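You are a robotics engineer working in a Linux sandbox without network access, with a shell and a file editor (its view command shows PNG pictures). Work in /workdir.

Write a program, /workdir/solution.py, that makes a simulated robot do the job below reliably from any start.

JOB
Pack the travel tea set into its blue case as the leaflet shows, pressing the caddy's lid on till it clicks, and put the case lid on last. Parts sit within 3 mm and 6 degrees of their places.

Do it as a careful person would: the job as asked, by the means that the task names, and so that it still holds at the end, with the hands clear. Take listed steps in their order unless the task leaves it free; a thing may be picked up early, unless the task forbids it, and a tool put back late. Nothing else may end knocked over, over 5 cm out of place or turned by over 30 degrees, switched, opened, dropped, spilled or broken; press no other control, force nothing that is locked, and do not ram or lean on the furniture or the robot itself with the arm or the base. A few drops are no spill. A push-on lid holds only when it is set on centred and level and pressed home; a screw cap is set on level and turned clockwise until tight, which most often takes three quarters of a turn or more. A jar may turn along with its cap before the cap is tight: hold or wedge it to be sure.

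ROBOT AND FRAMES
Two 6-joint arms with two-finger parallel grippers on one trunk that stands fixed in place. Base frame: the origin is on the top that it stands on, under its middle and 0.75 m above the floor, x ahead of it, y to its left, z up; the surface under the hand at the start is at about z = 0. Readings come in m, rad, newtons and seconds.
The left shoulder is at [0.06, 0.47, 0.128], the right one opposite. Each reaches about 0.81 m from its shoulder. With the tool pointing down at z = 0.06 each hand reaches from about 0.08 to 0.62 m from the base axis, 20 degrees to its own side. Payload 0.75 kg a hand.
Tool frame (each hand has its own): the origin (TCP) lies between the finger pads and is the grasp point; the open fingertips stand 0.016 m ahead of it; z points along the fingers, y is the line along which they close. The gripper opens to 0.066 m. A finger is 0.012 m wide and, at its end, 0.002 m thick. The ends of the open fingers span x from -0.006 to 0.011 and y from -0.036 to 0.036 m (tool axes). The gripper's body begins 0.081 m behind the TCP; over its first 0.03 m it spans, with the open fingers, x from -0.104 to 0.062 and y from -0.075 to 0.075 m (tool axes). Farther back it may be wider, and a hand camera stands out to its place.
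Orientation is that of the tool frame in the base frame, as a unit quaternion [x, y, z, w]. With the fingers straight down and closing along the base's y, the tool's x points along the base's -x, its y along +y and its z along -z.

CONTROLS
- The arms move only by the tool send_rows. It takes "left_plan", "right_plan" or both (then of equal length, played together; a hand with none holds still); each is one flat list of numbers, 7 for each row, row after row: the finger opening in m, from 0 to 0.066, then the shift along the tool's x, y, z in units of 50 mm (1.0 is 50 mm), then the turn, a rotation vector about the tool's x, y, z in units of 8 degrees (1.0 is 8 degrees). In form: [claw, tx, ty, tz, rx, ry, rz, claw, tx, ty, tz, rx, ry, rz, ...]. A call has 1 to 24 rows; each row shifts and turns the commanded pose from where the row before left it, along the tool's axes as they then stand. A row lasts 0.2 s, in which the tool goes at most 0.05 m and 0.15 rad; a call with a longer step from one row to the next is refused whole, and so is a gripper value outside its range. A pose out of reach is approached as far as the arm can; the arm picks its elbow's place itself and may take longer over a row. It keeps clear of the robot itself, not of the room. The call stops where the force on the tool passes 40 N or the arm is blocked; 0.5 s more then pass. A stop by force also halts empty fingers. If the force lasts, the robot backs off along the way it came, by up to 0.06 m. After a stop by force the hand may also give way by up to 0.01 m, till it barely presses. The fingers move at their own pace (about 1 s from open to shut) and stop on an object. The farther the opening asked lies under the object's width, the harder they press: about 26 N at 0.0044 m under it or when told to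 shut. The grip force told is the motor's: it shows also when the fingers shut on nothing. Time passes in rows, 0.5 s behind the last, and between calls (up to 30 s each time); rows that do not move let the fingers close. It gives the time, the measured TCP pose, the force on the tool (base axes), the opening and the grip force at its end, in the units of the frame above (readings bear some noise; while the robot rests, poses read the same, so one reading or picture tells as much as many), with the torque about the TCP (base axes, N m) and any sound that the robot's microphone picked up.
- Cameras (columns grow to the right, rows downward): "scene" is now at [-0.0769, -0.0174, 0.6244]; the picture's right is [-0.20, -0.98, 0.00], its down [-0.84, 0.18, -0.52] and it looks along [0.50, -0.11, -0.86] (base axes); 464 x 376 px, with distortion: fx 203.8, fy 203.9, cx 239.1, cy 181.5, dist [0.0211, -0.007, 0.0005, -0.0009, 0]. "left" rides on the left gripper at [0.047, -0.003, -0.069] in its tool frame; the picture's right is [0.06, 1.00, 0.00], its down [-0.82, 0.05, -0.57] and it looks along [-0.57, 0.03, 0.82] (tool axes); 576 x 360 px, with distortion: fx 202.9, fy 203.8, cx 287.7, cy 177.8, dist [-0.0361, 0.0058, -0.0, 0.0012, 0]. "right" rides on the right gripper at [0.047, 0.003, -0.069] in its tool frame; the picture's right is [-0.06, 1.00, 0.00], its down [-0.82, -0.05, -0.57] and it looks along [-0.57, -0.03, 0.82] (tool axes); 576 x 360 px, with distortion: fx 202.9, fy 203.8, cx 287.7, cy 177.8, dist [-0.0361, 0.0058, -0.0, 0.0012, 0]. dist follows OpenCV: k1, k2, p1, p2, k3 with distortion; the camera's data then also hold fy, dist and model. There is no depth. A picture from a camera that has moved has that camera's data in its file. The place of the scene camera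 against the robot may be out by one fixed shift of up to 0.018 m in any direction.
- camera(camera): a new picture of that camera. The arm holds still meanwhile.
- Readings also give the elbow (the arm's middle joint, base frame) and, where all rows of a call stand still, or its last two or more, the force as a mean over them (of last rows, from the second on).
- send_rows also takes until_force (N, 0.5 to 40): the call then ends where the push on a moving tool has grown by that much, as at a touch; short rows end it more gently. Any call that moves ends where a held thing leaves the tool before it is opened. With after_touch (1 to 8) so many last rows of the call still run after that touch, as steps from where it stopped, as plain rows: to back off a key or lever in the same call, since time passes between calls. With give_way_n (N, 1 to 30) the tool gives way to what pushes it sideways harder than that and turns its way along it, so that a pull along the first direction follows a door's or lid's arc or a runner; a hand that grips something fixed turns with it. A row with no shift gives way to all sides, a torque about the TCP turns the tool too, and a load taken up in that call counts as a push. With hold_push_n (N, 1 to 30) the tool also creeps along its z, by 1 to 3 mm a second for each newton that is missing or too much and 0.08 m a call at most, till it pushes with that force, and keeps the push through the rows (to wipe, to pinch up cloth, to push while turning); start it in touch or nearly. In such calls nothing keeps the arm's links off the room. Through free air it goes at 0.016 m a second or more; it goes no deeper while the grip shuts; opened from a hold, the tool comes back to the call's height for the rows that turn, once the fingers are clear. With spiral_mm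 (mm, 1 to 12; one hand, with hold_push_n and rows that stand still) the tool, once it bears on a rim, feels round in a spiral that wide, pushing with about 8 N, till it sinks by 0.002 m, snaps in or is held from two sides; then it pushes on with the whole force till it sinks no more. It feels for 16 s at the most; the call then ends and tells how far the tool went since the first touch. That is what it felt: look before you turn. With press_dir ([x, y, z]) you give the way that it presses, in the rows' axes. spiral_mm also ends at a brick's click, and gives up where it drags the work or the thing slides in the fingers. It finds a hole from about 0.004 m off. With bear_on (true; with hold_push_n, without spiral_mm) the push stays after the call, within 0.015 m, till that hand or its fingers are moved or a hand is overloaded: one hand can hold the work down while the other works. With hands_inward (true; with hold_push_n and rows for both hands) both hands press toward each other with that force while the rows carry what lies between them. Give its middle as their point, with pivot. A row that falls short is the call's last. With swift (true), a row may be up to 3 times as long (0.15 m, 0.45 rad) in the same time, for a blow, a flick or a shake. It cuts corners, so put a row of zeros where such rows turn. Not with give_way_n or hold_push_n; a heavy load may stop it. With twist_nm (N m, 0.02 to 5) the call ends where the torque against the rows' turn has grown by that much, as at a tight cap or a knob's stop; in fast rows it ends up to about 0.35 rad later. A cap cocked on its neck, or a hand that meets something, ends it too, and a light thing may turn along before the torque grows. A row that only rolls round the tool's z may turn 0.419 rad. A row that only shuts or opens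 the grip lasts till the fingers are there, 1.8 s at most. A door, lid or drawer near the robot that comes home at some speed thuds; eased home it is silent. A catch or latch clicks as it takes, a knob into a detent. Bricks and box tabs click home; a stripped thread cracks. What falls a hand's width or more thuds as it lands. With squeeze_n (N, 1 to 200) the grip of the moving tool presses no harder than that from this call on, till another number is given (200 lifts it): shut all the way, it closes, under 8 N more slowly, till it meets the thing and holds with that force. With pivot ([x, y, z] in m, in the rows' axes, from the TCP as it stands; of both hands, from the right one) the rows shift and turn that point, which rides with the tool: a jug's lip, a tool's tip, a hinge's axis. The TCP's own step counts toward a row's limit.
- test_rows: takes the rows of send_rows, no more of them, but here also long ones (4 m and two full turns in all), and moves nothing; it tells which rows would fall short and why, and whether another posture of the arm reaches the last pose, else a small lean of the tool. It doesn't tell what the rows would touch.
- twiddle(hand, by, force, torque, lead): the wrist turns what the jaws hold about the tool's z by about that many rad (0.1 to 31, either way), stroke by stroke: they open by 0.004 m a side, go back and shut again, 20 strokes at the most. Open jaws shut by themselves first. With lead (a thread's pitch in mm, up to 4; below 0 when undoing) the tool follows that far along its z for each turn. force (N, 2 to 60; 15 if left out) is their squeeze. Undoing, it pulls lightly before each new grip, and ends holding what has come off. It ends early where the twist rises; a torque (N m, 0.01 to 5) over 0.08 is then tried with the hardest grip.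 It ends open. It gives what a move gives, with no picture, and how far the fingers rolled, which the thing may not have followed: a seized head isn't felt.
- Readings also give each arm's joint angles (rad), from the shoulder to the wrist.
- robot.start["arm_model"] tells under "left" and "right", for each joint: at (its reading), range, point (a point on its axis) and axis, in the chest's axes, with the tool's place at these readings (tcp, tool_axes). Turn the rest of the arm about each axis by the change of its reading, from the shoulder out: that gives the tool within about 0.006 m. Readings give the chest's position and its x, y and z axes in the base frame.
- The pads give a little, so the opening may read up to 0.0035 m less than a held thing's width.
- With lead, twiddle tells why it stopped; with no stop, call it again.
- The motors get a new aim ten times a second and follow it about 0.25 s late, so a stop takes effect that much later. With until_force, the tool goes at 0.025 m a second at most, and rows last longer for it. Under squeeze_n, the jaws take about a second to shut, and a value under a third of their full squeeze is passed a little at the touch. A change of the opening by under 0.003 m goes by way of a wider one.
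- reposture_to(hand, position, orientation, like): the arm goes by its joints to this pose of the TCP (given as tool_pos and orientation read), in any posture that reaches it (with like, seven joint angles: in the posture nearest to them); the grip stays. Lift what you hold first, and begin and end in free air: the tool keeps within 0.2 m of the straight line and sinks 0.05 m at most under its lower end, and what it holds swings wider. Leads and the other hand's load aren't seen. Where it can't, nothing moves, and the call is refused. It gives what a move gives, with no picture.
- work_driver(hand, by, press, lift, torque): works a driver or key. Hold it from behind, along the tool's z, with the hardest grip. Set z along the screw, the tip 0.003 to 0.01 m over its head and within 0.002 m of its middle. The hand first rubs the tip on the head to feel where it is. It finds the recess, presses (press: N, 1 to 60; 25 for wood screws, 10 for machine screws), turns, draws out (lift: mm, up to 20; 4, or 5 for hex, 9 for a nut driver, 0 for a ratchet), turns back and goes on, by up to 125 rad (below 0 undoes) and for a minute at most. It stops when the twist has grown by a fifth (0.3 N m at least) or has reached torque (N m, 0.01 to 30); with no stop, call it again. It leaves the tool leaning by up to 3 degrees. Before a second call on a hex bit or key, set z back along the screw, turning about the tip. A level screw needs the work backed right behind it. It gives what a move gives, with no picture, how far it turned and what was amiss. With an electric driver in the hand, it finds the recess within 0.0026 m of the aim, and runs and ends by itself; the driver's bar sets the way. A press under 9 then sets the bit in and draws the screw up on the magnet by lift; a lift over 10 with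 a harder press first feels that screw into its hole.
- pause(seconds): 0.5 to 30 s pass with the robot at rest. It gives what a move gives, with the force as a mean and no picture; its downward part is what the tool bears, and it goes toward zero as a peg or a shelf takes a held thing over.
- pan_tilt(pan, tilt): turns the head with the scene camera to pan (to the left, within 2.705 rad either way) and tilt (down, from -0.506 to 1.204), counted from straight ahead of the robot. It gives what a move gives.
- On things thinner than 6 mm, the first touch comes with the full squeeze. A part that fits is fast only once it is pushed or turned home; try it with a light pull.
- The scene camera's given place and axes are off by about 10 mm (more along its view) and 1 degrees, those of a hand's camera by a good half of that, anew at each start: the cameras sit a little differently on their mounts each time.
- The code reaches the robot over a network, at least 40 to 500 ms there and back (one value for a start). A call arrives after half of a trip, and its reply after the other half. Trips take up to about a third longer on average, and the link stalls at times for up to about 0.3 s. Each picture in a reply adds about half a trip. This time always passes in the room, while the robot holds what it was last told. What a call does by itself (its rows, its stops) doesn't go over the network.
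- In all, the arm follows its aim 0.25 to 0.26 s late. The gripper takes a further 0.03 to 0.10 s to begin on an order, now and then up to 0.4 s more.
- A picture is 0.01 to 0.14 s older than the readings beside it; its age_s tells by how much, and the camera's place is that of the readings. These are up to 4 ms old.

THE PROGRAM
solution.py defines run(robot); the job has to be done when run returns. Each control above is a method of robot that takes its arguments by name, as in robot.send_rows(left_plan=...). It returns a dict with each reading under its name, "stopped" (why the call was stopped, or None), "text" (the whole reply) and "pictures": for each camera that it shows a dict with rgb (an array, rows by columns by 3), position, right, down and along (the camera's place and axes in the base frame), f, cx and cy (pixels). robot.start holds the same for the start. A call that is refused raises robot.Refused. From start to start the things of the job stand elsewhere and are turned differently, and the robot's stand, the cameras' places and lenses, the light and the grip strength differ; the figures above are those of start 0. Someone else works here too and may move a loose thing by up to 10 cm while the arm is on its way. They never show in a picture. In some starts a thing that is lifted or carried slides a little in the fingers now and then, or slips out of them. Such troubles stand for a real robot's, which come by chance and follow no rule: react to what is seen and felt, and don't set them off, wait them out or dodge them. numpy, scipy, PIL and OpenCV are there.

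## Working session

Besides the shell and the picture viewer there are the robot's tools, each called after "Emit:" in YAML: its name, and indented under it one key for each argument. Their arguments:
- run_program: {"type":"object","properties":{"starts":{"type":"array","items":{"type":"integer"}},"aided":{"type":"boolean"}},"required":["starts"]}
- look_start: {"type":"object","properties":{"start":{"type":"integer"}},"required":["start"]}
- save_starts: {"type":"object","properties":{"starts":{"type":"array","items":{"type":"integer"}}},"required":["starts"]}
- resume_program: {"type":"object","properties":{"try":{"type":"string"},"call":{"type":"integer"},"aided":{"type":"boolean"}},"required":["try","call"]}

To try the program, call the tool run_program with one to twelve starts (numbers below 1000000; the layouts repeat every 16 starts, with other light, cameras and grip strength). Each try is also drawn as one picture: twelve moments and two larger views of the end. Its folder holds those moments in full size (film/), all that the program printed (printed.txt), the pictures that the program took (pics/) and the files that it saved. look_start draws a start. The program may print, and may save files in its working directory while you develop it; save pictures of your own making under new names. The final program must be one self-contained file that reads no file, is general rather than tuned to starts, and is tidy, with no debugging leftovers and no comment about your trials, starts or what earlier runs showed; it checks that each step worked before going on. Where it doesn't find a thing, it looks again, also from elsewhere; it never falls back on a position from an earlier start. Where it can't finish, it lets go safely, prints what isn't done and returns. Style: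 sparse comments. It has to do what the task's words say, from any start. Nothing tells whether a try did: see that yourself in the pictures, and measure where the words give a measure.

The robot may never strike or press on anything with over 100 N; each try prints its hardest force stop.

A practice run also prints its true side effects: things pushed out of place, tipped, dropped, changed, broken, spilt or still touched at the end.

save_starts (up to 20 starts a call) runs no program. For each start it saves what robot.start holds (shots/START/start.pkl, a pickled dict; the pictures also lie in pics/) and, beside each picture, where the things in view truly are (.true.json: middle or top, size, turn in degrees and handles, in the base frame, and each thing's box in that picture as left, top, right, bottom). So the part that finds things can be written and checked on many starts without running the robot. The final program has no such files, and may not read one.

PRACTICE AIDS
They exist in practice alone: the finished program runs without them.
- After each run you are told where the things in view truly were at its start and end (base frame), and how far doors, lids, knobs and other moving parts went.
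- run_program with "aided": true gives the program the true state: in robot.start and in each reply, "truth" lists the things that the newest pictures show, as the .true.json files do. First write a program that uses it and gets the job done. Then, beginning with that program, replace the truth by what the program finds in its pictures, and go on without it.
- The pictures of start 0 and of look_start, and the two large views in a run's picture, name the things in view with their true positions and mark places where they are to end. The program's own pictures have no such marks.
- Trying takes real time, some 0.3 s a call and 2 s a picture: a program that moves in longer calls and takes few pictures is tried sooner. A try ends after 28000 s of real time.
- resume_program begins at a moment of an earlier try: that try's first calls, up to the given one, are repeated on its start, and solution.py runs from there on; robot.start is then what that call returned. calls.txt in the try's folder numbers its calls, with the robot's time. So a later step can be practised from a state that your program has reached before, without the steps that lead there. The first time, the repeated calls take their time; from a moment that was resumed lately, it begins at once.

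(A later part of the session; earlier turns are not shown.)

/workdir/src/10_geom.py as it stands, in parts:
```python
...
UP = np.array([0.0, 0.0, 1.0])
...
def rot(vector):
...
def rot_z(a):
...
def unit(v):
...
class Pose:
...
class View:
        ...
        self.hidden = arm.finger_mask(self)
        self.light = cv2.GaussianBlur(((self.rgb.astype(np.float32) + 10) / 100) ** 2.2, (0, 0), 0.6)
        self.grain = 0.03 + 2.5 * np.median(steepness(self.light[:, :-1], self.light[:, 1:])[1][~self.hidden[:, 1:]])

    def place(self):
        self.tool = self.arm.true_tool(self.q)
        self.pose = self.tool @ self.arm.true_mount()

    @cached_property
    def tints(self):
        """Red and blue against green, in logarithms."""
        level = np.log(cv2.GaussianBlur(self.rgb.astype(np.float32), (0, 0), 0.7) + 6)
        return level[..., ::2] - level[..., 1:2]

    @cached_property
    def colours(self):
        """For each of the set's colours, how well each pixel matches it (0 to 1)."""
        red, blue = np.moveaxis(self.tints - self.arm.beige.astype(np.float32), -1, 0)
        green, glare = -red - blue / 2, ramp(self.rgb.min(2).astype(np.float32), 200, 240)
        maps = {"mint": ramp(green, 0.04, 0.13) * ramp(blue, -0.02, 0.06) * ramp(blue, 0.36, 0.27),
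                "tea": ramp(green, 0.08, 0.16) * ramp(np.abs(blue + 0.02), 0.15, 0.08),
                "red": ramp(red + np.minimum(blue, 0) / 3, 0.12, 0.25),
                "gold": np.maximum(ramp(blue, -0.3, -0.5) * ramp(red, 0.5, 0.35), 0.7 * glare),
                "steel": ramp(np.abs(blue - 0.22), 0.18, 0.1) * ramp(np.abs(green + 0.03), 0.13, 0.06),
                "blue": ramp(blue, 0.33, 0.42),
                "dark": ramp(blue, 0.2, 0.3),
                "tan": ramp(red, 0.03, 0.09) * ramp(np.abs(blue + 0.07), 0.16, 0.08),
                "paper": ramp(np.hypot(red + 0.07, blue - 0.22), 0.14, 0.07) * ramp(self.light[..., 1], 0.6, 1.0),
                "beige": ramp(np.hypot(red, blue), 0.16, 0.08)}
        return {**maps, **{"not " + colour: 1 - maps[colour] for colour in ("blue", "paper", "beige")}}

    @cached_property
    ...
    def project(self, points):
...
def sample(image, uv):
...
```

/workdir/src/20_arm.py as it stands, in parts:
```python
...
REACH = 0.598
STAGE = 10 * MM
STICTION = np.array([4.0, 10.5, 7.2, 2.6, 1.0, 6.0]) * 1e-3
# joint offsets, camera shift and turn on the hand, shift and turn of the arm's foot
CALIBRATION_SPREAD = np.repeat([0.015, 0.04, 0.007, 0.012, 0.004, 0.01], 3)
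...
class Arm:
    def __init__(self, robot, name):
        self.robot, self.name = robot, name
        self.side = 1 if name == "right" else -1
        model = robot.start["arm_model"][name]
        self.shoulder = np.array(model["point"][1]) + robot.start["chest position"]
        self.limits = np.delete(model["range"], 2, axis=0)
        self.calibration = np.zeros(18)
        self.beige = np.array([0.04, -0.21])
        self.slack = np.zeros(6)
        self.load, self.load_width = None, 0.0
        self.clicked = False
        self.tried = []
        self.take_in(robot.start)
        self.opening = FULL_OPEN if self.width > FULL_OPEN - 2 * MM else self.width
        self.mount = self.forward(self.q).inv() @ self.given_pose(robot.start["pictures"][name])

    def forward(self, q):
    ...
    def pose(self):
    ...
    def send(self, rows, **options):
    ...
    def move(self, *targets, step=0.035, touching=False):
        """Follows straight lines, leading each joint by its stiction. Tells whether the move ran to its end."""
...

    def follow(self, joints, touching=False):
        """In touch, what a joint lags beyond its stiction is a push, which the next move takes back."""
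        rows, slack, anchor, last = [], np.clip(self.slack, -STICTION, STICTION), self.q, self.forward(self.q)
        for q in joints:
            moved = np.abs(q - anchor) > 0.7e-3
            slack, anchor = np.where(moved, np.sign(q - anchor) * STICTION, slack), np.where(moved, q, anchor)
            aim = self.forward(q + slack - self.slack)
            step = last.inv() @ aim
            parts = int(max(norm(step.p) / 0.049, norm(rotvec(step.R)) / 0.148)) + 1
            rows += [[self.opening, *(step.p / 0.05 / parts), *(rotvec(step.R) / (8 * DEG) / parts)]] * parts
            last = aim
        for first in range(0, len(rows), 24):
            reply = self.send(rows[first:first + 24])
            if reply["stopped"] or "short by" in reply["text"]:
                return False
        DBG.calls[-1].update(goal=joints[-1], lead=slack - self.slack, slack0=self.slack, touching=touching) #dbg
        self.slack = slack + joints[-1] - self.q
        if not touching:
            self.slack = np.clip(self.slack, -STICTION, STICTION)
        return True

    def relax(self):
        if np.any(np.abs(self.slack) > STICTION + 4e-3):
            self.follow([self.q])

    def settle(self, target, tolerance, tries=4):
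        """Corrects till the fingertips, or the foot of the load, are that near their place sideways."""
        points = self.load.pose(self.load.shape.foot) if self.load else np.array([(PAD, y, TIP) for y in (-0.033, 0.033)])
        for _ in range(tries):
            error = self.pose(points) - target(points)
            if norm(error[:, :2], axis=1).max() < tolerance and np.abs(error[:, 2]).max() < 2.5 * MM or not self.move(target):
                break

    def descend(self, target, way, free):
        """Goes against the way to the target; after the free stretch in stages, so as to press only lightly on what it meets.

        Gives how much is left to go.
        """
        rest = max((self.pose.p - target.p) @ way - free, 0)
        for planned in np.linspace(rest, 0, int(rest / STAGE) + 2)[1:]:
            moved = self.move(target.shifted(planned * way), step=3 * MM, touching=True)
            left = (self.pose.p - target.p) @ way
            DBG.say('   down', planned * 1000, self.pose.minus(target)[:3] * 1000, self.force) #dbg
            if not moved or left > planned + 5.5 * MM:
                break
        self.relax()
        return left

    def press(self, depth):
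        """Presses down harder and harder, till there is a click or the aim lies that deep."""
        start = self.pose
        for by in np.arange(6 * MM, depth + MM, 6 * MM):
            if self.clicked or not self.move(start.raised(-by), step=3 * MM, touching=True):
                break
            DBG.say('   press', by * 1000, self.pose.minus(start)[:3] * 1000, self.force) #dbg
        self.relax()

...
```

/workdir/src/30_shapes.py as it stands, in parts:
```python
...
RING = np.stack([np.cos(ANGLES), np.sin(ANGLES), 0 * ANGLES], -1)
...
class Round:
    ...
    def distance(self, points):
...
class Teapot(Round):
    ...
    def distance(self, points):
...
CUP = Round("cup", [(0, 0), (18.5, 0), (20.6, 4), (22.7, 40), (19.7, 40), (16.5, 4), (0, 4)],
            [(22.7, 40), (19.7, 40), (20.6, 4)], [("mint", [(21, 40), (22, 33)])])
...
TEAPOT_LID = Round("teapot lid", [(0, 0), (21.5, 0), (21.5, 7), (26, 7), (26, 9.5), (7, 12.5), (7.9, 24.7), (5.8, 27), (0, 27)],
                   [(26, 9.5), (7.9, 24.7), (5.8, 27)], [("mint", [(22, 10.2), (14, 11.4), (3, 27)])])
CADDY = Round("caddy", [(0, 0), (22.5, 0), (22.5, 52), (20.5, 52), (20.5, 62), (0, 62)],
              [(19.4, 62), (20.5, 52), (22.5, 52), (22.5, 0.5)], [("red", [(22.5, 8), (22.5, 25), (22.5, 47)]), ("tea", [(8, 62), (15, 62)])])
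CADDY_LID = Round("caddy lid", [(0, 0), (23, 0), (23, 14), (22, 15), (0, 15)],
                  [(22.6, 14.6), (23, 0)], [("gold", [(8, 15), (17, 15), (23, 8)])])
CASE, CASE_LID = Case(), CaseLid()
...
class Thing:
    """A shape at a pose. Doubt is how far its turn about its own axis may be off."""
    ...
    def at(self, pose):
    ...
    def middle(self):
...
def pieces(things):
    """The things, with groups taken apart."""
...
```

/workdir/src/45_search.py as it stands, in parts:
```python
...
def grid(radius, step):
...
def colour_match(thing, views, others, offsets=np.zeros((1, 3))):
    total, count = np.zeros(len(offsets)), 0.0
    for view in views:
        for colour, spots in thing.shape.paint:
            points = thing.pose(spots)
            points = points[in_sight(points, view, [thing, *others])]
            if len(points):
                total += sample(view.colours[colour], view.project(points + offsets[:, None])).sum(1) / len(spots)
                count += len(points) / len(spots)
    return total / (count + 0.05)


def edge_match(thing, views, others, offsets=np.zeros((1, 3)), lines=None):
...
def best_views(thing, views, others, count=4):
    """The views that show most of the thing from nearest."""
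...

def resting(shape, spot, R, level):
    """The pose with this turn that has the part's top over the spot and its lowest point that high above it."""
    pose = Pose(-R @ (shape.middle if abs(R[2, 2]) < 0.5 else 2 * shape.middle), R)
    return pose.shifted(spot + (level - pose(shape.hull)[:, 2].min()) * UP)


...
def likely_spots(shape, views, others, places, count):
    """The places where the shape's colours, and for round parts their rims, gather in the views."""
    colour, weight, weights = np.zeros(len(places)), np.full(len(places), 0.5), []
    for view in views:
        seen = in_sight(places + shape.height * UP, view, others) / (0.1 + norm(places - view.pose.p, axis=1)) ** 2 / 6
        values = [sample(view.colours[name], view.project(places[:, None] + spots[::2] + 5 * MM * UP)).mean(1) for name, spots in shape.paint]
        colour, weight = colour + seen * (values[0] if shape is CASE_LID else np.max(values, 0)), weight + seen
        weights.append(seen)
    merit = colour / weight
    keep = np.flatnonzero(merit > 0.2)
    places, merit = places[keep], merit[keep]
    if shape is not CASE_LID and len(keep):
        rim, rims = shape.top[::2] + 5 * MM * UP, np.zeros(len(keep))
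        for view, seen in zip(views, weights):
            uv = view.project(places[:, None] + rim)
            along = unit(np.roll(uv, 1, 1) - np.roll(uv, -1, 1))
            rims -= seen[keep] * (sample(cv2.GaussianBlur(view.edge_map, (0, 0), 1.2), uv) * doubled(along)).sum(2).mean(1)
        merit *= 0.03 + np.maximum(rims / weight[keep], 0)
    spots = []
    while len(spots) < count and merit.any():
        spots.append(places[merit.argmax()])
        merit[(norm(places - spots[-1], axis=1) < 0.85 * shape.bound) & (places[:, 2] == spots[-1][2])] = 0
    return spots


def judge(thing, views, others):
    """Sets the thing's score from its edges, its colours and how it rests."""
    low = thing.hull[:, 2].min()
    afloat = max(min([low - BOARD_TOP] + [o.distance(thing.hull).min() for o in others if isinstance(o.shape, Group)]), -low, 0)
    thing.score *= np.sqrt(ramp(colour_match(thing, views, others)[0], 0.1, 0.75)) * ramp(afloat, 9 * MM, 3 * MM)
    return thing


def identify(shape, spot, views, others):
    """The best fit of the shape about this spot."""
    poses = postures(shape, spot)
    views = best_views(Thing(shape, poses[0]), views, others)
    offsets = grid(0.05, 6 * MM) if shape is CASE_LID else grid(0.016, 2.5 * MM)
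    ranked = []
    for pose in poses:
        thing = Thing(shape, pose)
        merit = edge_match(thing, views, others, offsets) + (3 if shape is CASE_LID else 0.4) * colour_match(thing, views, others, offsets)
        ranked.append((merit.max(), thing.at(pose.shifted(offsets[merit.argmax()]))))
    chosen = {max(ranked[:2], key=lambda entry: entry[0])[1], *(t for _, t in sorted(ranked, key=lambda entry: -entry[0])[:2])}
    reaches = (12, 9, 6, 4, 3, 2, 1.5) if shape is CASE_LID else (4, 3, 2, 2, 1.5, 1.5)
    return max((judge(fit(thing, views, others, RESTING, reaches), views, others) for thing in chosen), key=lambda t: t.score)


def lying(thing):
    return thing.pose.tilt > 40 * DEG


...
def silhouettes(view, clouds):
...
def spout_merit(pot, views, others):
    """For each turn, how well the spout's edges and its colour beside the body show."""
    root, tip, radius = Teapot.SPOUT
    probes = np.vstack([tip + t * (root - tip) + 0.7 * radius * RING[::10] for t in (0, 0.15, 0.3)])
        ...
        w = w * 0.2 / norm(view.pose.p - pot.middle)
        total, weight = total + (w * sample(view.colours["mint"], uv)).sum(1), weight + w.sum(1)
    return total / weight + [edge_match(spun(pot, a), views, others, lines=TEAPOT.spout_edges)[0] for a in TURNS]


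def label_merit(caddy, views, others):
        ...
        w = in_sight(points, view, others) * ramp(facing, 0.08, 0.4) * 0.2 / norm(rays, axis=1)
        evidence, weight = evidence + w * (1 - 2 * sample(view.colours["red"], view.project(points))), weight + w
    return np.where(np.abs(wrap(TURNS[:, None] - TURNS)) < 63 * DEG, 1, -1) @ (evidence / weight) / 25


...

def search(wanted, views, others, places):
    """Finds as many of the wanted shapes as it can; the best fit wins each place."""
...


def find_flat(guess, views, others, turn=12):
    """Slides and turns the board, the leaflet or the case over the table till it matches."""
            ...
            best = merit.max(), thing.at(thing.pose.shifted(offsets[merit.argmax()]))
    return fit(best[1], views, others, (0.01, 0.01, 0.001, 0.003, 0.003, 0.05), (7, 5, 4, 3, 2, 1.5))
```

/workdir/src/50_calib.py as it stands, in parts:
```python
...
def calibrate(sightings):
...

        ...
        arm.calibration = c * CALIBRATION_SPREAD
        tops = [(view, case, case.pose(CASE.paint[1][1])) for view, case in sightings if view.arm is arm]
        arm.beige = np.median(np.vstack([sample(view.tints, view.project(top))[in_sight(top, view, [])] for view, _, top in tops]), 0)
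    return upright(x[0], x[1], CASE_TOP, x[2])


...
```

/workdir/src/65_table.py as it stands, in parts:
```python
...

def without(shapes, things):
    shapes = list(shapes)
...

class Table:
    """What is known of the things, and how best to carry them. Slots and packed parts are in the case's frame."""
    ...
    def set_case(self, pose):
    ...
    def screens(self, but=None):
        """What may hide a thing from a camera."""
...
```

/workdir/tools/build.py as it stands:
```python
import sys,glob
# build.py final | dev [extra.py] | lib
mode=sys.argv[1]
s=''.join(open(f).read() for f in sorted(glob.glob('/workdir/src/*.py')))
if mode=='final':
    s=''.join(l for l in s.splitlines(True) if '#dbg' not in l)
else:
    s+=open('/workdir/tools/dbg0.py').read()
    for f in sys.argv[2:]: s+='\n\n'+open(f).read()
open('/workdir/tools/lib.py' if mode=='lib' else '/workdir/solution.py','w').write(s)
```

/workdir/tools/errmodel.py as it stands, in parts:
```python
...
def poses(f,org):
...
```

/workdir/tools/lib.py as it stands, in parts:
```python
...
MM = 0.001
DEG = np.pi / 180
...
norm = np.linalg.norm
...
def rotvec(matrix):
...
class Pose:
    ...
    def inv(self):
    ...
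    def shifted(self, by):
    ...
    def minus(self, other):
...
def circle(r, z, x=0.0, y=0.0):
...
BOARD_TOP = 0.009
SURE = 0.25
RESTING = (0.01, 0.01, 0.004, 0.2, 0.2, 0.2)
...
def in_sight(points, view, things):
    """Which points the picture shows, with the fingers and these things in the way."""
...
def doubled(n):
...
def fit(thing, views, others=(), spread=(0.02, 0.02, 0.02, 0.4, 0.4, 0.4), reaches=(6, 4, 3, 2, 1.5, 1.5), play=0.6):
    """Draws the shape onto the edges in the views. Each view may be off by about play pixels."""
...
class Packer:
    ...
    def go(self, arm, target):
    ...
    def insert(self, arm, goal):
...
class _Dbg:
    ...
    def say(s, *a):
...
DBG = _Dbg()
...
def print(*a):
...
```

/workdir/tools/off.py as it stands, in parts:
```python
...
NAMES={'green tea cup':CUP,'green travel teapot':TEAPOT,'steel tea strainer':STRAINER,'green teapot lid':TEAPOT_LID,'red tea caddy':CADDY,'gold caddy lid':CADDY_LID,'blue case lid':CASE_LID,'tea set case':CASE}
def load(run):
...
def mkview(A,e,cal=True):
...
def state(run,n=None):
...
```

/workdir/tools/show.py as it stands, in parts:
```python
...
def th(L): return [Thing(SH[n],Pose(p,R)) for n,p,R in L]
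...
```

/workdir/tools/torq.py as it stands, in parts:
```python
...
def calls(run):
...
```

```bash
cd /workdir && cp -r src src_015 && python3 - <<'EOF'
import re
p='src/20_arm.py';s=open(p).read()
s=s.replace('''STAGE = 10 * MM
STICTION = np.array([4.0, 10.5, 7.2, 2.6, 1.0, 6.0]) * 1e-3
''','''STICTION = np.array([4.4, 13.0, 6.5, 2.0, 0.6, 5.5]) * 1e-3
LASTING = 0.2  # the share of a free joint's lag that the next move has to take back
''')
s=s.replace('''        self.slack = np.zeros(6)
        self.load, self.load_width''','''        self.slack, self.lag = np.zeros(6), np.zeros(6)
        self.load, self.load_width''')
s=s.replace('''            self.slack = np.zeros(6)
        if self.load and''','''            self.slack, self.lag = np.zeros(6), np.zeros(6)
        if self.load and''')
a=s.index('    def follow(');b=s.index('    def settle(')
s=s[:a]+'''    def follow(self, joints, touching=False):
        """In touch, what a joint lags beyond its stiction is a push, which the next move takes back."""
        rows, slack, anchor, last = [], self.slack, self.q, self.forward(self.q)
        for q in joints:
            moved = np.abs(q - anchor) > 0.7e-3
            slack, anchor = np.where(moved, np.sign(q - anchor) * STICTION, slack), np.where(moved, q, anchor)
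            aim = self.forward(q + slack - self.slack - self.lag)
            step = last.inv() @ aim
            parts = int(max(norm(step.p) / 0.049, norm(rotvec(step.R)) / 0.148)) + 1
            rows += [[self.opening, *(step.p / 0.05 / parts), *(rotvec(step.R) / (8 * DEG) / parts)]] * parts
            last = aim
        for first in range(0, len(rows), 24):
            reply = self.send(rows[first:first + 24])
            if reply["stopped"] or "short by" in reply["text"]:
                return False
        DBG.calls[-1].update(goal=joints[-1], lead=slack - self.slack - self.lag, slack0=self.slack, touching=touching) #dbg
        self.slack, self.lag = slack, (joints[-1] - self.q) * (1 if touching else LASTING)
        return True

    def relax(self):
        if norm(self.forward(self.q + self.lag).p - self.forward(self.q).p) > 2 * MM:
            self.follow([self.q])

'''+s[b:]
a=s.index('    def descend(');b=s.index('    def press(')
s=s[:a]+'''    def descend(self, target, way, free=0.0, stage=8 * MM):
        """Goes against the way to the target; after the free stretch in stages, so as to press only lightly on what it meets.

        Gives how much is left to go.
        """
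        rest = max((self.pose.p - target.p) @ way - free, 0)
        if free:
            self.move(target.shifted(rest * way), step=3 * MM)
            DBG.say('   free', rest * 1000, self.pose.minus(target)[:3] * 1000, self.force) #dbg
        for planned in np.linspace(rest, 0, int(rest / stage) + 2)[1:]:
            moved = self.move(target.shifted(planned * way), step=3 * MM, touching=True)
            left = (self.pose.p - target.p) @ way
            DBG.say('   down', planned * 1000, self.pose.minus(target)[:3] * 1000, self.force) #dbg
            if not moved or left > planned + 2.3 * MM + stage / 4:
                break
            if left < planned + 1.5 * MM:
                self.lag *= LASTING
        self.relax()
        return left

'''+s[b:]
open(p,'w').write(s)
EOF
grep -n "no clear way" -B12 runs/015_start7/debug.txt | head -60 | cut -c1-200; grep -n "PLAN" runs/015_start7/debug.txt
```

```text
143- 318    TEXT stops so far: 1, the hardest at 40 N
144- 319    TEXT stops so far: 1, the hardest at 40 N
145- 320    TEXT stops so far: 1, the hardest at 40 N
146- 321    TEXT stops so far: 1, the hardest at 40 N
147- 321   hover error [ 1.7  0.0  7.0  6.6 -4.3  6.7]
148- 323    TEXT stops so far: 2, the hardest at 40 N | stopped in row 5 (right hand): the force on the tool passed its limit at 40 N (the readings are from after the stop); the commanded pose is now 
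149- 323    down 19.33 [ 2.0  1.0 33.9] [0.5 2.5 1.7]
150- 323   left 30.87
151- 340    TEXT stops so far: 2, the hardest at 40 N
152- 340   spiral [ 4.6  2.4 27.9] [-0.5 -0.7  9.8]
153- 341    TEXT stops so far: 2, the hardest at 40 N
154- 341 PRINT the cup does not go in
155: 341 PRINT the right arm finds no clear way
156: 341 PRINT the right arm finds no clear way
157: 341 PRINT the right arm finds no clear way
158: 341 PRINT the right arm finds no clear way
159: 341 PRINT the right arm finds no clear way
160: 341 PRINT the right arm finds no clear way
161: 341 PRINT the right arm finds no clear way
162: 341 PRINT the right arm finds no clear way
163: 341 PRINT the right arm finds no clear way
164: 341 PRINT the right arm finds no clear way
165: 341 PRINT the right arm finds no clear way
166: 341 PRINT the right arm finds no clear way
6:  68 PLAN teapot at [394.1 210.6   9.3] tilt 0 left cost 0.7 pitch 0 yaw 101->-44 direct
36: 142 PLAN strainer at [374.1 118.4   9.1] tilt 0 left cost 3.0 pitch -9 yaw 15->-75 direct
57: 171 PLAN teapot lid at [145.5  -1.9   6.1] tilt 17 left cost 0.5 pitch 0 yaw 0->76 direct
77: 206 PLAN cup at [ 140.3 -174.0    4.5] tilt 14 right cost 1.5 pitch 0 yaw 119->121 direct
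```

```bash
cd /workdir && sed -n '/ 463 /,$p' runs/015_start4/debug.txt | grep -E "PLAN|PRINT|discover|checkpoint|look|set " | cut -c1-160 | head -90
```

```text
 482   #59 set cup s=0.20 n=21 [-2.7  6.9 -3.8] [21.1  8.0  0.4]
 482 PRINT the cup does not sit right
 482 checkpoint 259 cup
 482 PLAN cup at [315.0 -51.5  17.4] tilt 0 right cost 2.6 pitch 0 yaw 47->46 direct
 493   #60 look cup s=0.19 n=0 [ 15.3 -12.4 -13.5] [ -2.6 -22.4  -0.0]
 493   discover cup:0.31 [282.0 -67.6  58.1]
 493 PRINT the cup is not where it was
 493 checkpoint 262 cup
 493 PLAN cup at [282.0 -67.6  58.1] tilt 89 right cost 28.2 pitch 40 yaw -162->-150 RELAY
 505   #61 look cup s=0.03 n=5 [ 1.0  0.3 -0.6] [ 0.1 -4.6  2.4]
 505   discover
 505 PRINT the cup is not where it was
 505 checkpoint 265 cup
 527   #63 set cup s=0.19 n=17 [ 3.1 -4.7 -1.6] [2.6 1.8 0.0]
 527   discover
 570   #63 set cup s=0.20 n=18 [ 3.1 -4.6 -1.9] [2.4 1.8 0.0]
 570   discover
 599   #63 set cup s=0.19 n=17 [ 3.1 -4.7 -1.7] [2.5 1.7 0.0]
 599   discover
 599 PLAN cup at [217.6 123.4   9.1] tilt 0 left cost 2.6 pitch 9 yaw 165->61 direct
 619   #78 look cup s=0.73 n=70 [ 0.6 -0.8  0.9] [ 0.3 -0.3  0.0]
 621   #79 look cup s=0.73 n=145 [-0.3 -0.1 -0.2] [-0.6  0.7  0.0]
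 651 PRINT the case is not where it was
 676 checkpoint 336 cup
 711   #88 set cup s=0.27 n=29 [-0.8 -2.5 -0.3] [ 5.1 -0.9 -0.1]
 711   discover
 751   discover cup:0.49 [353.7 -32.1  31.4]
 751 PLAN cup at [353.7 -32.1  31.4] tilt 40 right cost 15.9 pitch 40 yaw -75->165 RELAY
 767   #97 look cup s=0.55 n=87 [ 0.2 -0.2  1.1] [-1.3 -0.9  0.5]
 769   #98 look cup s=0.68 n=171 [ 0.1  0.1 -0.4] [0.9 0.1 0.1]
 808 checkpoint 393 cup
 808 PLAN cup at [217.7 122.1   4.8] tilt 0 left cost 2.0 pitch -9 yaw 30->-91 direct
 820   #101 look cup s=0.12 n=19 [ 0.4 -0.0 -2.9] [ 2.8 -0.4 -0.0]
 820   discover
 820 PRINT the cup is not where it was
 820 checkpoint 397 cup
 837   discover cup:0.39 [217.9  87.0  26.6]
 837 PLAN cup at [242.9  19.4  10.3] tilt 0 right cost 1.3 pitch 0 yaw 150->134 direct
 851   #105 look cup s=0.71 n=85 [-1.0  0.4 -1.5] [0.6 1.2 0.0]
 853   #106 look cup s=0.72 n=167 [ 0.0 -0.1  0.7] [0.2 0.3 0.0]
 885   #110 set cup s=0.69 n=84 [-1.2  0.0 -1.4] [-0.5  0.2 -0.0]
 885 checkpoint 431 cup
 885 PLAN cup at [217.9  87.0  26.6] tilt 94 left cost 25.6 pitch -50 yaw 80->-45 RELAY
 897   #111 look cup s=0.19 n=25 [-0.3 -0.3 -0.2] [-2.8  0.9  6.6]
 897   discover cup:0.32 [228.3 152.3  27.3]
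 897 PRINT the cup is not where it was
 897 checkpoint 434 cup
 897 PLAN cup at [228.3 152.3  27.3] tilt 78 left cost 17.1 pitch -40 yaw -103->-90 RELAY
 909   #112 look cup s=0.19 n=26 [0.9 0.8 1.9] [ 6.5 -1.0  2.4]
 909   discover cup:0.32 [230.8 157.5  35.2]
 909 PRINT the cup is not where it was
 909 checkpoint 437 cup
 909 PLAN cup at [230.8 157.5  35.2] tilt 96 left cost 19.4 pitch 40 yaw 76->165 RELAY
 920   #113 look cup s=0.19 n=16 [ 1.8 -3.7  1.5] [-1.0  0.7 -4.3]
 920   discover
 920 PRINT the cup is not where it was
 920 checkpoint 440 cup
 938   discover cup:0.41 [218.3  93.7  23.0]
 938 PLAN cup at [218.3  93.7  23.0] tilt 90 left cost 26.5 pitch 50 yaw -100->150 RELAY
 949   #117 look cup s=0.10 n=11 [ 1.0 -1.5 -0.4] [ 2.2 -0.4  3.5]
 949   discover cup:0.29 [196.4 119.5  24.5]
 949 PRINT the cup is not where it was
 949 checkpoint 450 cup
 949 PLAN cup at [196.4 119.5  24.5] tilt 86 left cost 23.9 pitch 50 yaw 170->150 RELAY
 957   #118 look cup s=0.12 n=19 [1.4 1.8 1.9] [ 0.5  1.8 -3.3]
 957   discover cup:0.29 [242.3 115.8  28.4]
 957 PRINT the cup is not where it was
 957 checkpoint 452 cup
 957 PLAN cup at [242.3 115.8  28.4] tilt 91 left cost 18.7 pitch 40 yaw -11->165 RELAY
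 969   #119 look cup s=0.21 n=19 [3.2 0.6 1.1] [-1.1 -5.5  3.6]
 969   discover cup:0.38 [166.5 137.2  29.7]
 969 PRINT the cup is not where it was
 969 checkpoint 455 cup
 969 PLAN cup at [166.5 137.2  29.7] tilt 98 left cost 24.9 pitch 40 yaw 158->165 RELAY
 981   #120 look cup s=0.03 n=5 [-0.4  2.0  0.8] [-0.9 -2.7  1.1]
 981   discover
 981 PRINT the cup is not where it was
 981 checkpoint 458 cup
1002   discover cup:0.34 [218.6  87.7  25.8]
1002 PLAN cup at [218.6  87.7  25.8] tilt 91 left cost 26.4 pitch 50 yaw -100->150 RELAY
1014   #124 look cup s=0.15 n=16 [2.7 2.1 0.3] [-2.2  0.7  8.9]
1014   discover cup:0.28 [204.4 134.5  30.7]
1014 PRINT the cup is not where it was
1014 checkpoint 469 cup
1014 PLAN cup at [204.4 134.5  30.7] tilt 88 left cost 19.1 pitch 40 yaw 175->165 RELAY
1022   #125 look cup s=0.03 n=5 [-0.3 -3.2  0.2] [-0.3 -1.9  2.9]
1022   discover cup:0.49 [198.4 125.0  30.1]
1022 PRINT the cup is not where it was
1022 checkpoint 471 cup
1022 PLAN cup at [198.4 125.0  30.1] tilt 90 left cost 25.7 pitch 50 yaw 168->150 RELAY
```

```bash
cd /workdir && python3 tools/show.py 015_start4 60 63 88 97 101 104 111 113 125 full && python3 - <<'EOF'
import sys;sys.path.insert(0,'/workdir/tools')
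import pickle
d=pickle.load(open('/workdir/runs/015_start4/log.pkl','rb'))
for n in (60,63,88,97,101,104,111,113,125):
    print(n,[(t['centre'],t['tilt']) for t in d['log'][n]['truth'] if 'cup' in t['name']])
print(d['log'][101]['truth'][0])
EOF
```

```text
60 [([0.317, 0.012, 0.037], 0), ([0.215, 0.125, 0.029], 0), ([0.391, -0.056, 0.037], 0), ([0.316, -0.056, 0.05], 62)]
63 [([0.317, 0.012, 0.037], 0), ([0.215, 0.125, 0.029], 0), ([0.391, -0.056, 0.037], 0), ([0.316, -0.056, 0.05], 62)]
88 [([0.35, 0.048, 0.037], 0), ([0.219, 0.121, 0.031], 88), ([0.422, -0.022, 0.037], 0), ([0.348, -0.017, 0.047], 41)]
97 [([0.35, 0.048, 0.037], 0), ([0.219, 0.121, 0.031], 88), ([0.422, -0.022, 0.037], 0), ([0.348, -0.017, 0.047], 41)]
101 [([0.35, 0.048, 0.037], 0), ([0.219, 0.121, 0.031], 88), ([0.422, -0.022, 0.037], 0), ([0.24, 0.021, 0.029], 0)]
104 [([0.35, 0.048, 0.037], 0), ([0.219, 0.121, 0.031], 88), ([0.422, -0.022, 0.037], 0), ([0.24, 0.021, 0.029], 0)]
111 [([0.35, 0.048, 0.037], 0), ([0.219, 0.121, 0.031], 88), ([0.422, -0.022, 0.037], 0), ([0.348, -0.021, 0.037], 0)]
113 [([0.35, 0.048, 0.037], 0), ([0.219, 0.121, 0.031], 88), ([0.422, -0.022, 0.037], 0), ([0.348, -0.021, 0.037], 0)]
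125 [([0.35, 0.048, 0.037], 0), ([0.219, 0.121, 0.031], 88), ([0.422, -0.022, 0.037], 0), ([0.348, -0.021, 0.037], 0)]
{'name': 'green tea cup', 'centre': [0.35, 0.048, 0.037], 'size': [0.045, 0.045, 0.04], 'yaw': 87.0, 'tilt': 0, 'foot_top_z': [0.017, 0.057]}
```

View /workdir/v/a.png

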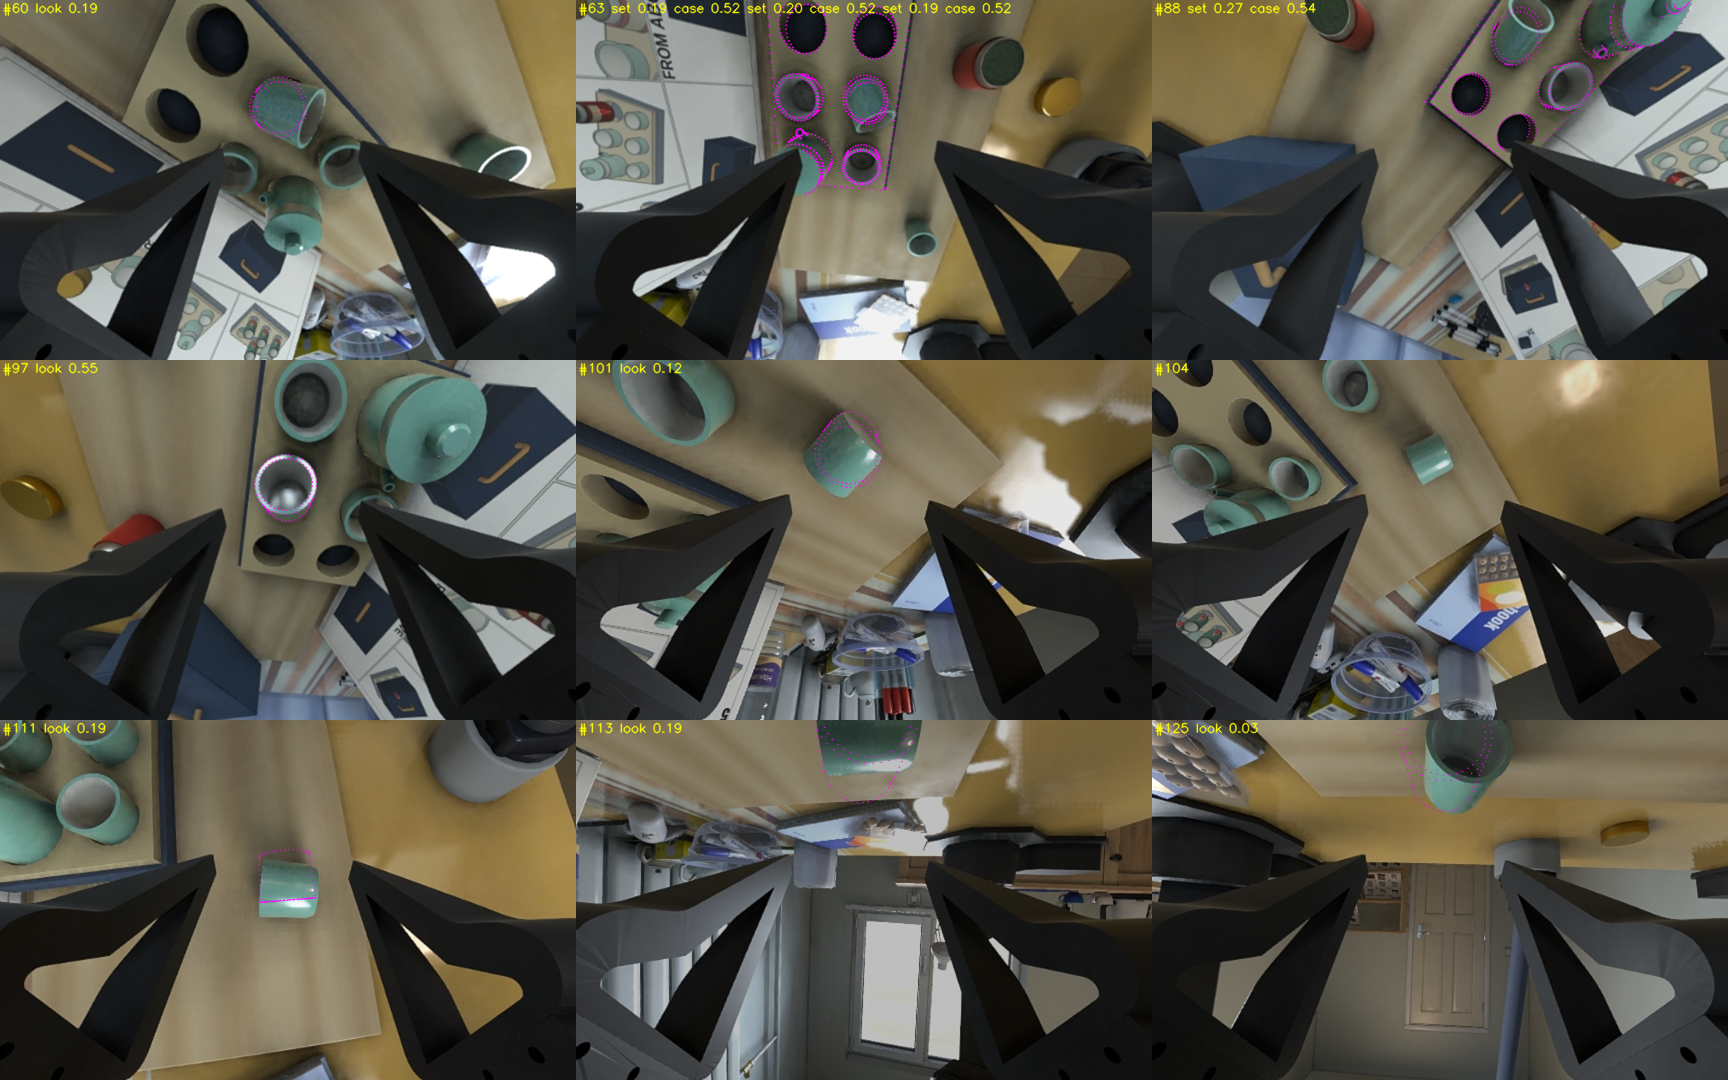

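```bash
cd /workdir && python3 - <<'EOF'
def edit(p,*pairs):
    s=open(p).read()
    for a,b in pairs:
        assert s.count(a)==1,(p,s.count(a),a)
        s=s.replace(a,b)
    open(p,'w').write(s)
def between(p,a,b,new):
    s=open(p).read();i=s.index(a);j=s.index(b,i) if b else len(s)
    open(p,'w').write(s[:i]+new+s[j:])

# lighter colour maps
edit('src/10_geom.py',
 ('''    @cached_property
    def tints(self):''','''    def tints(self):'''),
 ('''how well each pixel matches it (0 to 1)."""
        red, blue = np.moveaxis(self.tints - ''','''how well each pixel matches it (0 to 255)."""
        red, blue = np.moveaxis(self.tints() - '''),
 ('''        return {**maps, **{"not " + colour: 1 - maps[colour] for colour in ("blue", "paper", "beige")}}
''','''        maps.update({"not " + colour: 1 - maps[colour] for colour in ("blue", "paper", "beige")})
        return {colour: (255 * match).astype(np.uint8) for colour, match in maps.items()}

    def colour_at(self, points, colour):
        return sample(self.colours[colour], self.project(points)) / 255
'''))
edit('src/50_calib.py',('''        tops = [(view, case, case.pose(CASE.paint[1][1])) for view, case in sightings if view.arm is arm]
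        arm.beige = np.median(np.vstack([sample(view.tints, view.project(top))[in_sight(top, view, [])] for view, _, top in tops]), 0)''',
'''        tops = [(view, case.pose(CASE.paint[1][1])) for view, case in sightings if view.arm is arm]
        arm.beige = np.median(np.vstack([sample(view.tints(), view.project(top))[in_sight(top, view, [])] for view, top in tops]), 0)'''))
edit('src/30_shapes.py',('[(26, 9.5), (7.9, 24.7), (5.8, 27)]','[(26.5, 9.5), (8.1, 24.7), (6, 27)]'))
P='src/45_search.py'
edit(P,
 ('sample(view.colours[colour], view.project(points + offsets[:, None]))','view.colour_at(points + offsets[:, None], colour)'),
 ('sample(view.colours[name], view.project(places[:, None] + spots[::2] + 5 * MM * UP))','view.colour_at(places[:, None] + spots[::2] + 5 * MM * UP, name)'),
 ('sample(view.colours["mint"], uv)','view.colour_at(points, "mint")'),
 ('sample(view.colours["red"], view.project(points))','view.colour_at(points, "red")'),
 ('''    return fit(best[1], views, others, (0.01, 0.01, 0.001, 0.003, 0.003, 0.05), (7, 5, 4, 3, 2, 1.5))''',
  '''    return fit(best[1], views, others, (0.01, 0.01, 1e-4, 1e-4, 1e-4, 0.05), (7, 5, 4, 3, 2, 1.5))'''))
between(P,'def resting(','def judge(','''def resting(shape, spot, R, level=0.0, over=1):
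    """The pose with this turn that has the part's middle (or, with over=2, its top) over the spot, and its lowest point that high."""
    pose = Pose(-over * R @ shape.middle, R)
    return pose.shifted(spot + (level - pose(shape.hull)[:, 2].min()) * UP)


def standing_poses(shape, spot):
    """Upright on the table or the board, or leaning on the board's edge."""
    if shape is CASE_LID:
        return [resting(shape, spot, rot_z(a), 6 * MM) for a in np.arange(0, 180, 6) * DEG]
    return ([resting(shape, spot, np.eye(3), level) for level in (0, BOARD_TOP)]
            + [resting(shape, spot, rot(19 * DEG * way), over=2) for way in RING[::5]])


def fallen_poses(shape, middle):
    tilts = ((40, 4), (65, 4)) if shape in (TEAPOT_LID, CADDY_LID) else ((40, 4), (65, 4), (90, 2), (125, 4), (180, 40))
    turns = [rot(tilt * DEG * way) for tilt, every in tilts for way in RING[::every]]
    return [Pose(middle - R @ shape.middle, R) for R in turns]


def peaks(places, merit, apart, count):
    merit, spots = merit.copy(), []
    while len(spots) < count and merit.any():
        spots.append(places[merit.argmax()])
        merit[(norm(places - spots[-1], axis=1) < apart) & (places[:, 2] == spots[-1][2])] = 0
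    return spots


def standing_spots(shape, views, others, places, count):
    """The places where the shape's colours, and for round parts their rims, gather in the views."""
    colour, weight, weights = np.zeros(len(places)), np.full(len(places), 0.5), []
    for view in views:
        seen = in_sight(places + shape.height * UP, view, others) / (0.1 + norm(places - view.pose.p, axis=1)) ** 2 / 6
        values = [view.colour_at(places[:, None] + spots[::2] + 5 * MM * UP, name).mean(1) for name, spots in shape.paint]
        colour, weight = colour + seen * (values[0] if shape is CASE_LID else np.max(values, 0)), weight + seen
        weights.append(seen)
    merit = colour / weight
    keep = np.flatnonzero(merit > 0.2)
    places, merit = places[keep], merit[keep]
    if shape is not CASE_LID and len(keep):
        rim, rims = shape.top[::2] + 5 * MM * UP, np.zeros(len(keep))
        for view, seen in zip(views, weights):
            uv = view.project(places[:, None] + rim)
            along = unit(np.roll(uv, 1, 1) - np.roll(uv, -1, 1))
            rims -= seen[keep] * (sample(cv2.GaussianBlur(view.edge_map, (0, 0), 1.2), uv) * doubled(along)).sum(2).mean(1)
        merit *= 0.03 + np.maximum(rims / weight[keep], 0)
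    return peaks(places, merit, 0.85 * shape.bound, count)


def fallen_spots(shape, views, others, places, count):
    """The points about which the views show a patch of the shape's colour that no known part accounts for."""
    size = min(shape.radius, shape.height / 2)
    middles, disc = places + (size + 6 * MM) * UP, np.vstack([0.5 * RING[::10], RING[::4]]) * size
    colour, weight = np.zeros(len(places)), np.full(len(places), 0.5)
    for view in views:
        seen = np.flatnonzero(in_sight(middles + size * UP / 2, view, others))
        if len(seen):
            points = middles[seen, None] + disc @ view.pose.R.T
            known = silhouettes(view, [thing.hull for thing in pieces(others) if isinstance(thing.shape, Round)])
            free = (1 - sample(known, view.project(points))) / (0.1 + norm(points - view.pose.p, axis=-1)) ** 2 / 6
            colour[seen] += (free * view.colour_at(points, shape.paint[0][0])).mean(1)
            weight[seen] += free.mean(1)
    merit = colour / weight
    return peaks(middles, merit * (merit > 0.25), 1.2 * size, count)


''')
between(P,'def identify(','def lying(','''def identify(shape, poses, views, others, count=2):
    """The best fit of the shape from about these poses."""
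    views = best_views(Thing(shape, poses[0]), views, others)
    offsets = grid(0.05, 6 * MM) if shape is CASE_LID else grid(0.016, 2.5 * MM)
    ranked = []
    for pose in poses:
        thing = Thing(shape, pose)
        merit = edge_match(thing, views, others, offsets) + (3 if shape is CASE_LID else 0.4) * colour_match(thing, views, others, offsets)
        ranked.append((merit.max(), thing.at(pose.shifted(offsets[merit.argmax()]))))
    chosen = {max(ranked[:2], key=lambda entry: entry[0])[1], *(t for _, t in sorted(ranked, key=lambda entry: -entry[0])[:count])}
    reaches = (12, 9, 6, 4, 3, 2, 1.5) if shape is CASE_LID else (4, 3, 2, 2, 1.5, 1.5)
    if count > 2:
        chosen = [fit(thing, views, others, reaches=(8, 6, 4)) for thing in chosen]
    return max((judge(fit(thing, views, others, RESTING, reaches), views, others) for thing in chosen), key=lambda t: t.score)


''')
between(P,'def search(','def find_flat(','''def winners(candidates, wanted, others):
    """The best fit wins each place."""
    wanted, found = list(wanted), []
    for thing in sorted(candidates, key=lambda t: -t.score):
        free = all(other.distance(thing.hull).min() > -3 * MM and (other.shape is CASE or norm(other.middle - thing.middle) > 0.03)
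                   for other in pieces([*found, *others]))
        if thing.shape in wanted and thing.score > SURE and free:
            wanted.remove(thing.shape)
            found.append(thing)
    return found


def without(shapes, things):
    shapes = list(shapes)
    for thing in things:
        shapes.remove(thing.shape)
    return shapes


def search(wanted, views, others, places):
    """Finds as many of the wanted shapes as it can. What isn't plainly seen standing may have fallen over."""
    candidates = []
    for shape in dict.fromkeys(wanted):
        rivals = sum(other.paint[0][0] == shape.paint[0][0] for other in wanted)
        spots = standing_spots(shape, views, others, places, 2 * rivals + 3)
        candidates += [identify(shape, standing_poses(shape, spot), views, others) for spot in spots]
    plain = [thing for thing in winners(candidates, wanted, others) if thing.score > 0.4 or thing.shape is CASE_LID]
    for shape in dict.fromkeys(without(wanted, plain)):
        for spot in fallen_spots(shape, views, others + plain, places, 4) if shape is not CASE_LID else ():
            candidates.append(identify(shape, fallen_poses(shape, spot), views, others + plain, 8))
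            candidates[-1].score *= 0.85
    DBG.cands = candidates #dbg
    return winners(candidates, wanted, others)


''')
between('src/65_table.py','def without(','class Table','')
EOF
cat > tools/tfall.py <<'EOF'
import sys;sys.path.insert(0,'/workdir/tools')
from off import *
def test(run,n,shape,ids,near=None):
    d,pk=state(run,n);T=pk.table;A={a.name:a for a in pk.arms}
    V=[mkview(A,d['log'][i]) for i in ids]
    tr=d['log'][ids[-1]]['truth'];c=[t for t in tr if t['name']=='tea set case']
    T.loose=[o for o in T.loose if not(o.shape is shape and (o.pose.tilt>.3 or norm(o.middle[:2]-near)<.06))]
    if c:
        # case as seen now
        T.set_case(find_flat(T.case,V,[],32).pose) if norm(T.case.pose.p[:2]-c[0]['centre'][:2])>.02 else 0
    t0=time.time();F=search([shape],V,T.screens(),T.places(near,.16) if len(ids)<5 else T.places())
    print(run,ids,'%.1fs'%(time.time()-t0),[((f.middle*1000).round(),round(f.pose.tilt/DEG),round(f.score,2)) for f in F],'truth',[(t['centre'],t['tilt']) for t in tr if NAMES.get(t['name']) is shape and t['tilt']>5],sorted([round(c.score,2) for c in DBG.cands])[::-1][:4])
for ids in ([59],[60],[61],[62,63,64],list(range(62,78))): test('015_start4',265,CUP,ids,(.316,-.056))
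for ids in ([101],[102,103,104],[111],[112],[113],[114,115,116],[117],[118],[119],[121,122,123],[124],[125]): test('015_start4',434 if ids[0]>110 else 397,CUP,ids,(.219,.121))
for ids in ([61,62,63],[64]): test('015_start5',266,CADDY,ids,(.37,-.22))
EOF
python3 tools/tfall.py
```

```text
015_start4 [59] 2.6s [(array([319.0, -58.0,  50.0]), 62, np.float64(0.58))] truth [([0.316, -0.056, 0.05], 62)] [np.float64(0.58), np.float64(0.57), np.float64(0.57), np.float64(0.31)]
015_start4 [60] 2.8s [(array([319.0, -58.0,  49.0]), 62, np.float64(0.44))] truth [([0.316, -0.056, 0.05], 62)] [np.float64(0.62), np.float64(0.44), np.float64(0.44), np.float64(0.43)]
015_start4 [61] 1.9s [(array([318.0, -58.0,  50.0]), 62, np.float64(0.35))] truth [([0.316, -0.056, 0.05], 62)] [np.float64(0.35), np.float64(0.29), np.float64(0.28), np.float64(0.24)]
015_start4 [62, 63, 64] 8.4s [(array([318.0, -59.0,  49.0]), 62, np.float64(0.44))] truth [([0.316, -0.056, 0.05], 62)] [np.float64(0.74), np.float64(0.59), np.float64(0.45), np.float64(0.44)]
015_start4 [62, 63, 64, 65, 66, 67, 68, 69, 70, 71, 72, 73, 74, 75, 76, 77] 13.1s [(array([318.0, -58.0,  49.0]), 62, np.float64(0.41))] truth [([0.316, -0.056, 0.05], 62)] [np.float64(0.71), np.float64(0.62), np.float64(0.48), np.float64(0.42)]
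015_start4 [101] 1.0s [(array([222.0, 120.0,  31.0]), 89, np.float64(0.41))] truth [([0.219, 0.121, 0.031], 88)] [np.float64(0.65), np.float64(0.41), np.float64(0.24), np.float64(0.2)]
015_start4 [102, 103, 104] 3.2s [(array([222.0, 120.0,  29.0]), 88, np.float64(0.41))] truth [([0.219, 0.121, 0.031], 88)] [np.float64(0.54), np.float64(0.54), np.float64(0.41), np.float64(0.35)]
015_start4 [111] 1.2s [(array([222.0, 119.0,  30.0]), 88, np.float64(0.4))] truth [([0.219, 0.121, 0.031], 88)] [np.float64(0.7), np.float64(0.4), np.float64(0.28), np.float64(0.27)]
015_start4 [112] 1.0s [(array([226.0, 138.0,  34.0]), 96, np.float64(0.29))] truth [([0.219, 0.121, 0.031], 88)] [np.float64(0.29), np.float64(0.29), np.float64(0.28), np.float64(0.23)]
015_start4 [113] 0.8s [(array([226.0, 121.0,  25.0]), 82, np.float64(0.33))] truth [([0.219, 0.121, 0.031], 88)] [np.float64(0.33), np.float64(0.27), np.float64(0.21), np.float64(0.18)]
015_start4 [114, 115, 116] 3.1s [(array([223.0, 120.0,  31.0]), 85, np.float64(0.42))] truth [([0.219, 0.121, 0.031], 88)] [np.float64(0.61), np.float64(0.53), np.float64(0.42), np.float64(0.35)]
015_start4 [117] 1.2s [(array([379.0,  83.0,  61.0]), 14, np.float64(0.36))] truth [([0.219, 0.121, 0.031], 88)] [np.float64(0.49), np.float64(0.36), np.float64(0.32), np.float64(0.29)]
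015_start4 [118] 1.4s [(array([221.0, 120.0,  31.0]), 88, np.float64(0.5))] truth [([0.219, 0.121, 0.031], 88)] [np.float64(0.5), np.float64(0.49), np.float64(0.25), np.float64(0.13)]
015_start4 [119] 1.3s [(array([246.0, 115.0,  29.0]), 119, np.float64(0.34))] truth [([0.219, 0.121, 0.031], 88)] [np.float64(0.4), np.float64(0.34), np.float64(0.32), np.float64(0.29)]
015_start4 [121, 122, 123] 3.1s [(array([222.0, 120.0,  28.0]), 91, np.float64(0.37))] truth [([0.219, 0.121, 0.031], 88)] [np.float64(0.59), np.float64(0.54), np.float64(0.37), np.float64(0.31)]
015_start4 [124] 1.3s [(array([227.0, 142.0,  24.0]), 84, np.float64(0.38))] truth [([0.219, 0.121, 0.031], 88)] [np.float64(0.48), np.float64(0.38), np.float64(0.36), np.float64(0.3)]
015_start4 [125] 1.3s [(array([221.0, 120.0,  31.0]), 88, np.float64(0.48))] truth [([0.219, 0.121, 0.031], 88)] [np.float64(0.48), np.float64(0.48), np.float64(0.16), np.float64(0.11)]
015_start5 [61, 62, 63] 2.9s [(array([ 383.0, -231.0,   27.0]), 91, np.float64(0.42))] truth [([0.384, -0.228, 0.032], 90)] [np.float64(0.42), np.float64(0.42), np.float64(0.39), np.float64(0.17)]
015_start5 [64] 1.9s [(array([ 377.0, -221.0,   31.0]), 91, np.float64(0.53))] truth [([0.384, -0.228, 0.032], 90)] [np.float64(0.53), np.float64(0.53), np.float64(0.22), np.float64(0.21)]
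```

```bash
cd /workdir && cat > tools/ed.py <<'EOF'
def edit(p,*pairs):
    s=open(p).read()
    for a,b in pairs:
        assert s.count(a)==1,(p,s.count(a),a)
        s=s.replace(a,b)
    open(p,'w').write(s)
def between(p,a,b,new):
    s=open(p).read();i=s.index(a);j=s.index(b,i) if b else len(s)
    open(p,'w').write(s[:i]+new+s[j:])
EOF
cat > /tmp/t.py <<'EOF'
import sys;sys.path.insert(0,'/workdir/tools')
from off import *
from show import th
for r in sorted(glob.glob('runs/015*')):
    if not os.path.exists(r+'/log.pkl'): continue
    d,A=load(r);out=[]
    for f in [f for f in d['fits'] if f['what']=='look' and f['after'][0][0]=='cup' and f['score']>.55][:6]:
        v=mkview(A,d['log'][f['n']]);t=th(f['after'])[0];e=[]
        for rr,z in ((18.7,30),(17.5,15),(9,4)):
            P=t.pose(circle(rr*MM,z*MM)[::2,:3]);P=P[in_sight(P,v,[t])]
            e.append(v.colour_at(P,'mint').mean() if len(P) else np.nan)
        out.append('%.1f/%.1f/%.1f'%tuple(e))
    print(r,*out)
EOF
python3 /tmp/t.py
```

```text
runs/015_start0 0.4/0.3/0.2 0.4/0.3/0.3 0.3/0.2/0.1 0.2/0.2/0.3 0.3/0.1/0.4 0.2/0.2/0.3
runs/015_start1 0.4/0.2/0.0 0.2/0.1/0.0 0.4/0.3/0.1 0.3/0.2/0.1 0.3/0.2/0.0 0.2/0.2/0.3
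runs/015_start11 0.3/0.2/0.0 0.1/0.1/0.2 0.3/0.2/0.3 0.2/0.2/0.5 0.3/0.2/0.1 0.1/0.2/0.2
runs/015_start12 0.4/0.2/0.0 0.2/0.1/0.3 0.3/0.1/0.1 0.2/0.2/0.4 0.4/0.3/0.1 0.3/0.1/0.2
runs/015_start3 0.1/0.0/0.3 0.4/0.2/0.2 0.3/0.1/0.3 0.3/0.2/0.2 0.2/0.2/0.3 0.4/0.2/0.4
runs/015_start4 0.4/0.3/0.1 0.3/0.1/0.3 0.3/0.2/0.0 0.2/0.1/0.2 0.3/0.2/0.2 0.1/0.1/0.2
runs/015_start5 0.2/0.1/0.0 0.1/0.1/0.1 0.3/0.3/0.0 0.3/0.1/0.0 0.3/0.3/0.0 0.2/0.1/0.1
runs/015_start6 0.3/0.3/0.0 0.2/0.1/0.0 0.4/0.3/0.0 0.2/0.2/0.2 0.4/0.2/0.0 0.2/0.1/0.1
runs/015_start7 0.3/0.1/0.0 0.3/0.2/0.0
runs/015_start8 0.1/0.0/0.0 0.1/0.2/0.2 0.3/0.2/0.0 0.3/0.1/0.0 0.3/0.3/0.1 0.2/0.1/0.1
runs/015_start9 0.2/0.1/0.0 0.2/0.1/0.2 0.3/0.2/0.0 0.2/0.2/0.3 0.2/0.1/0.2 0.1/0.1/0.2
```

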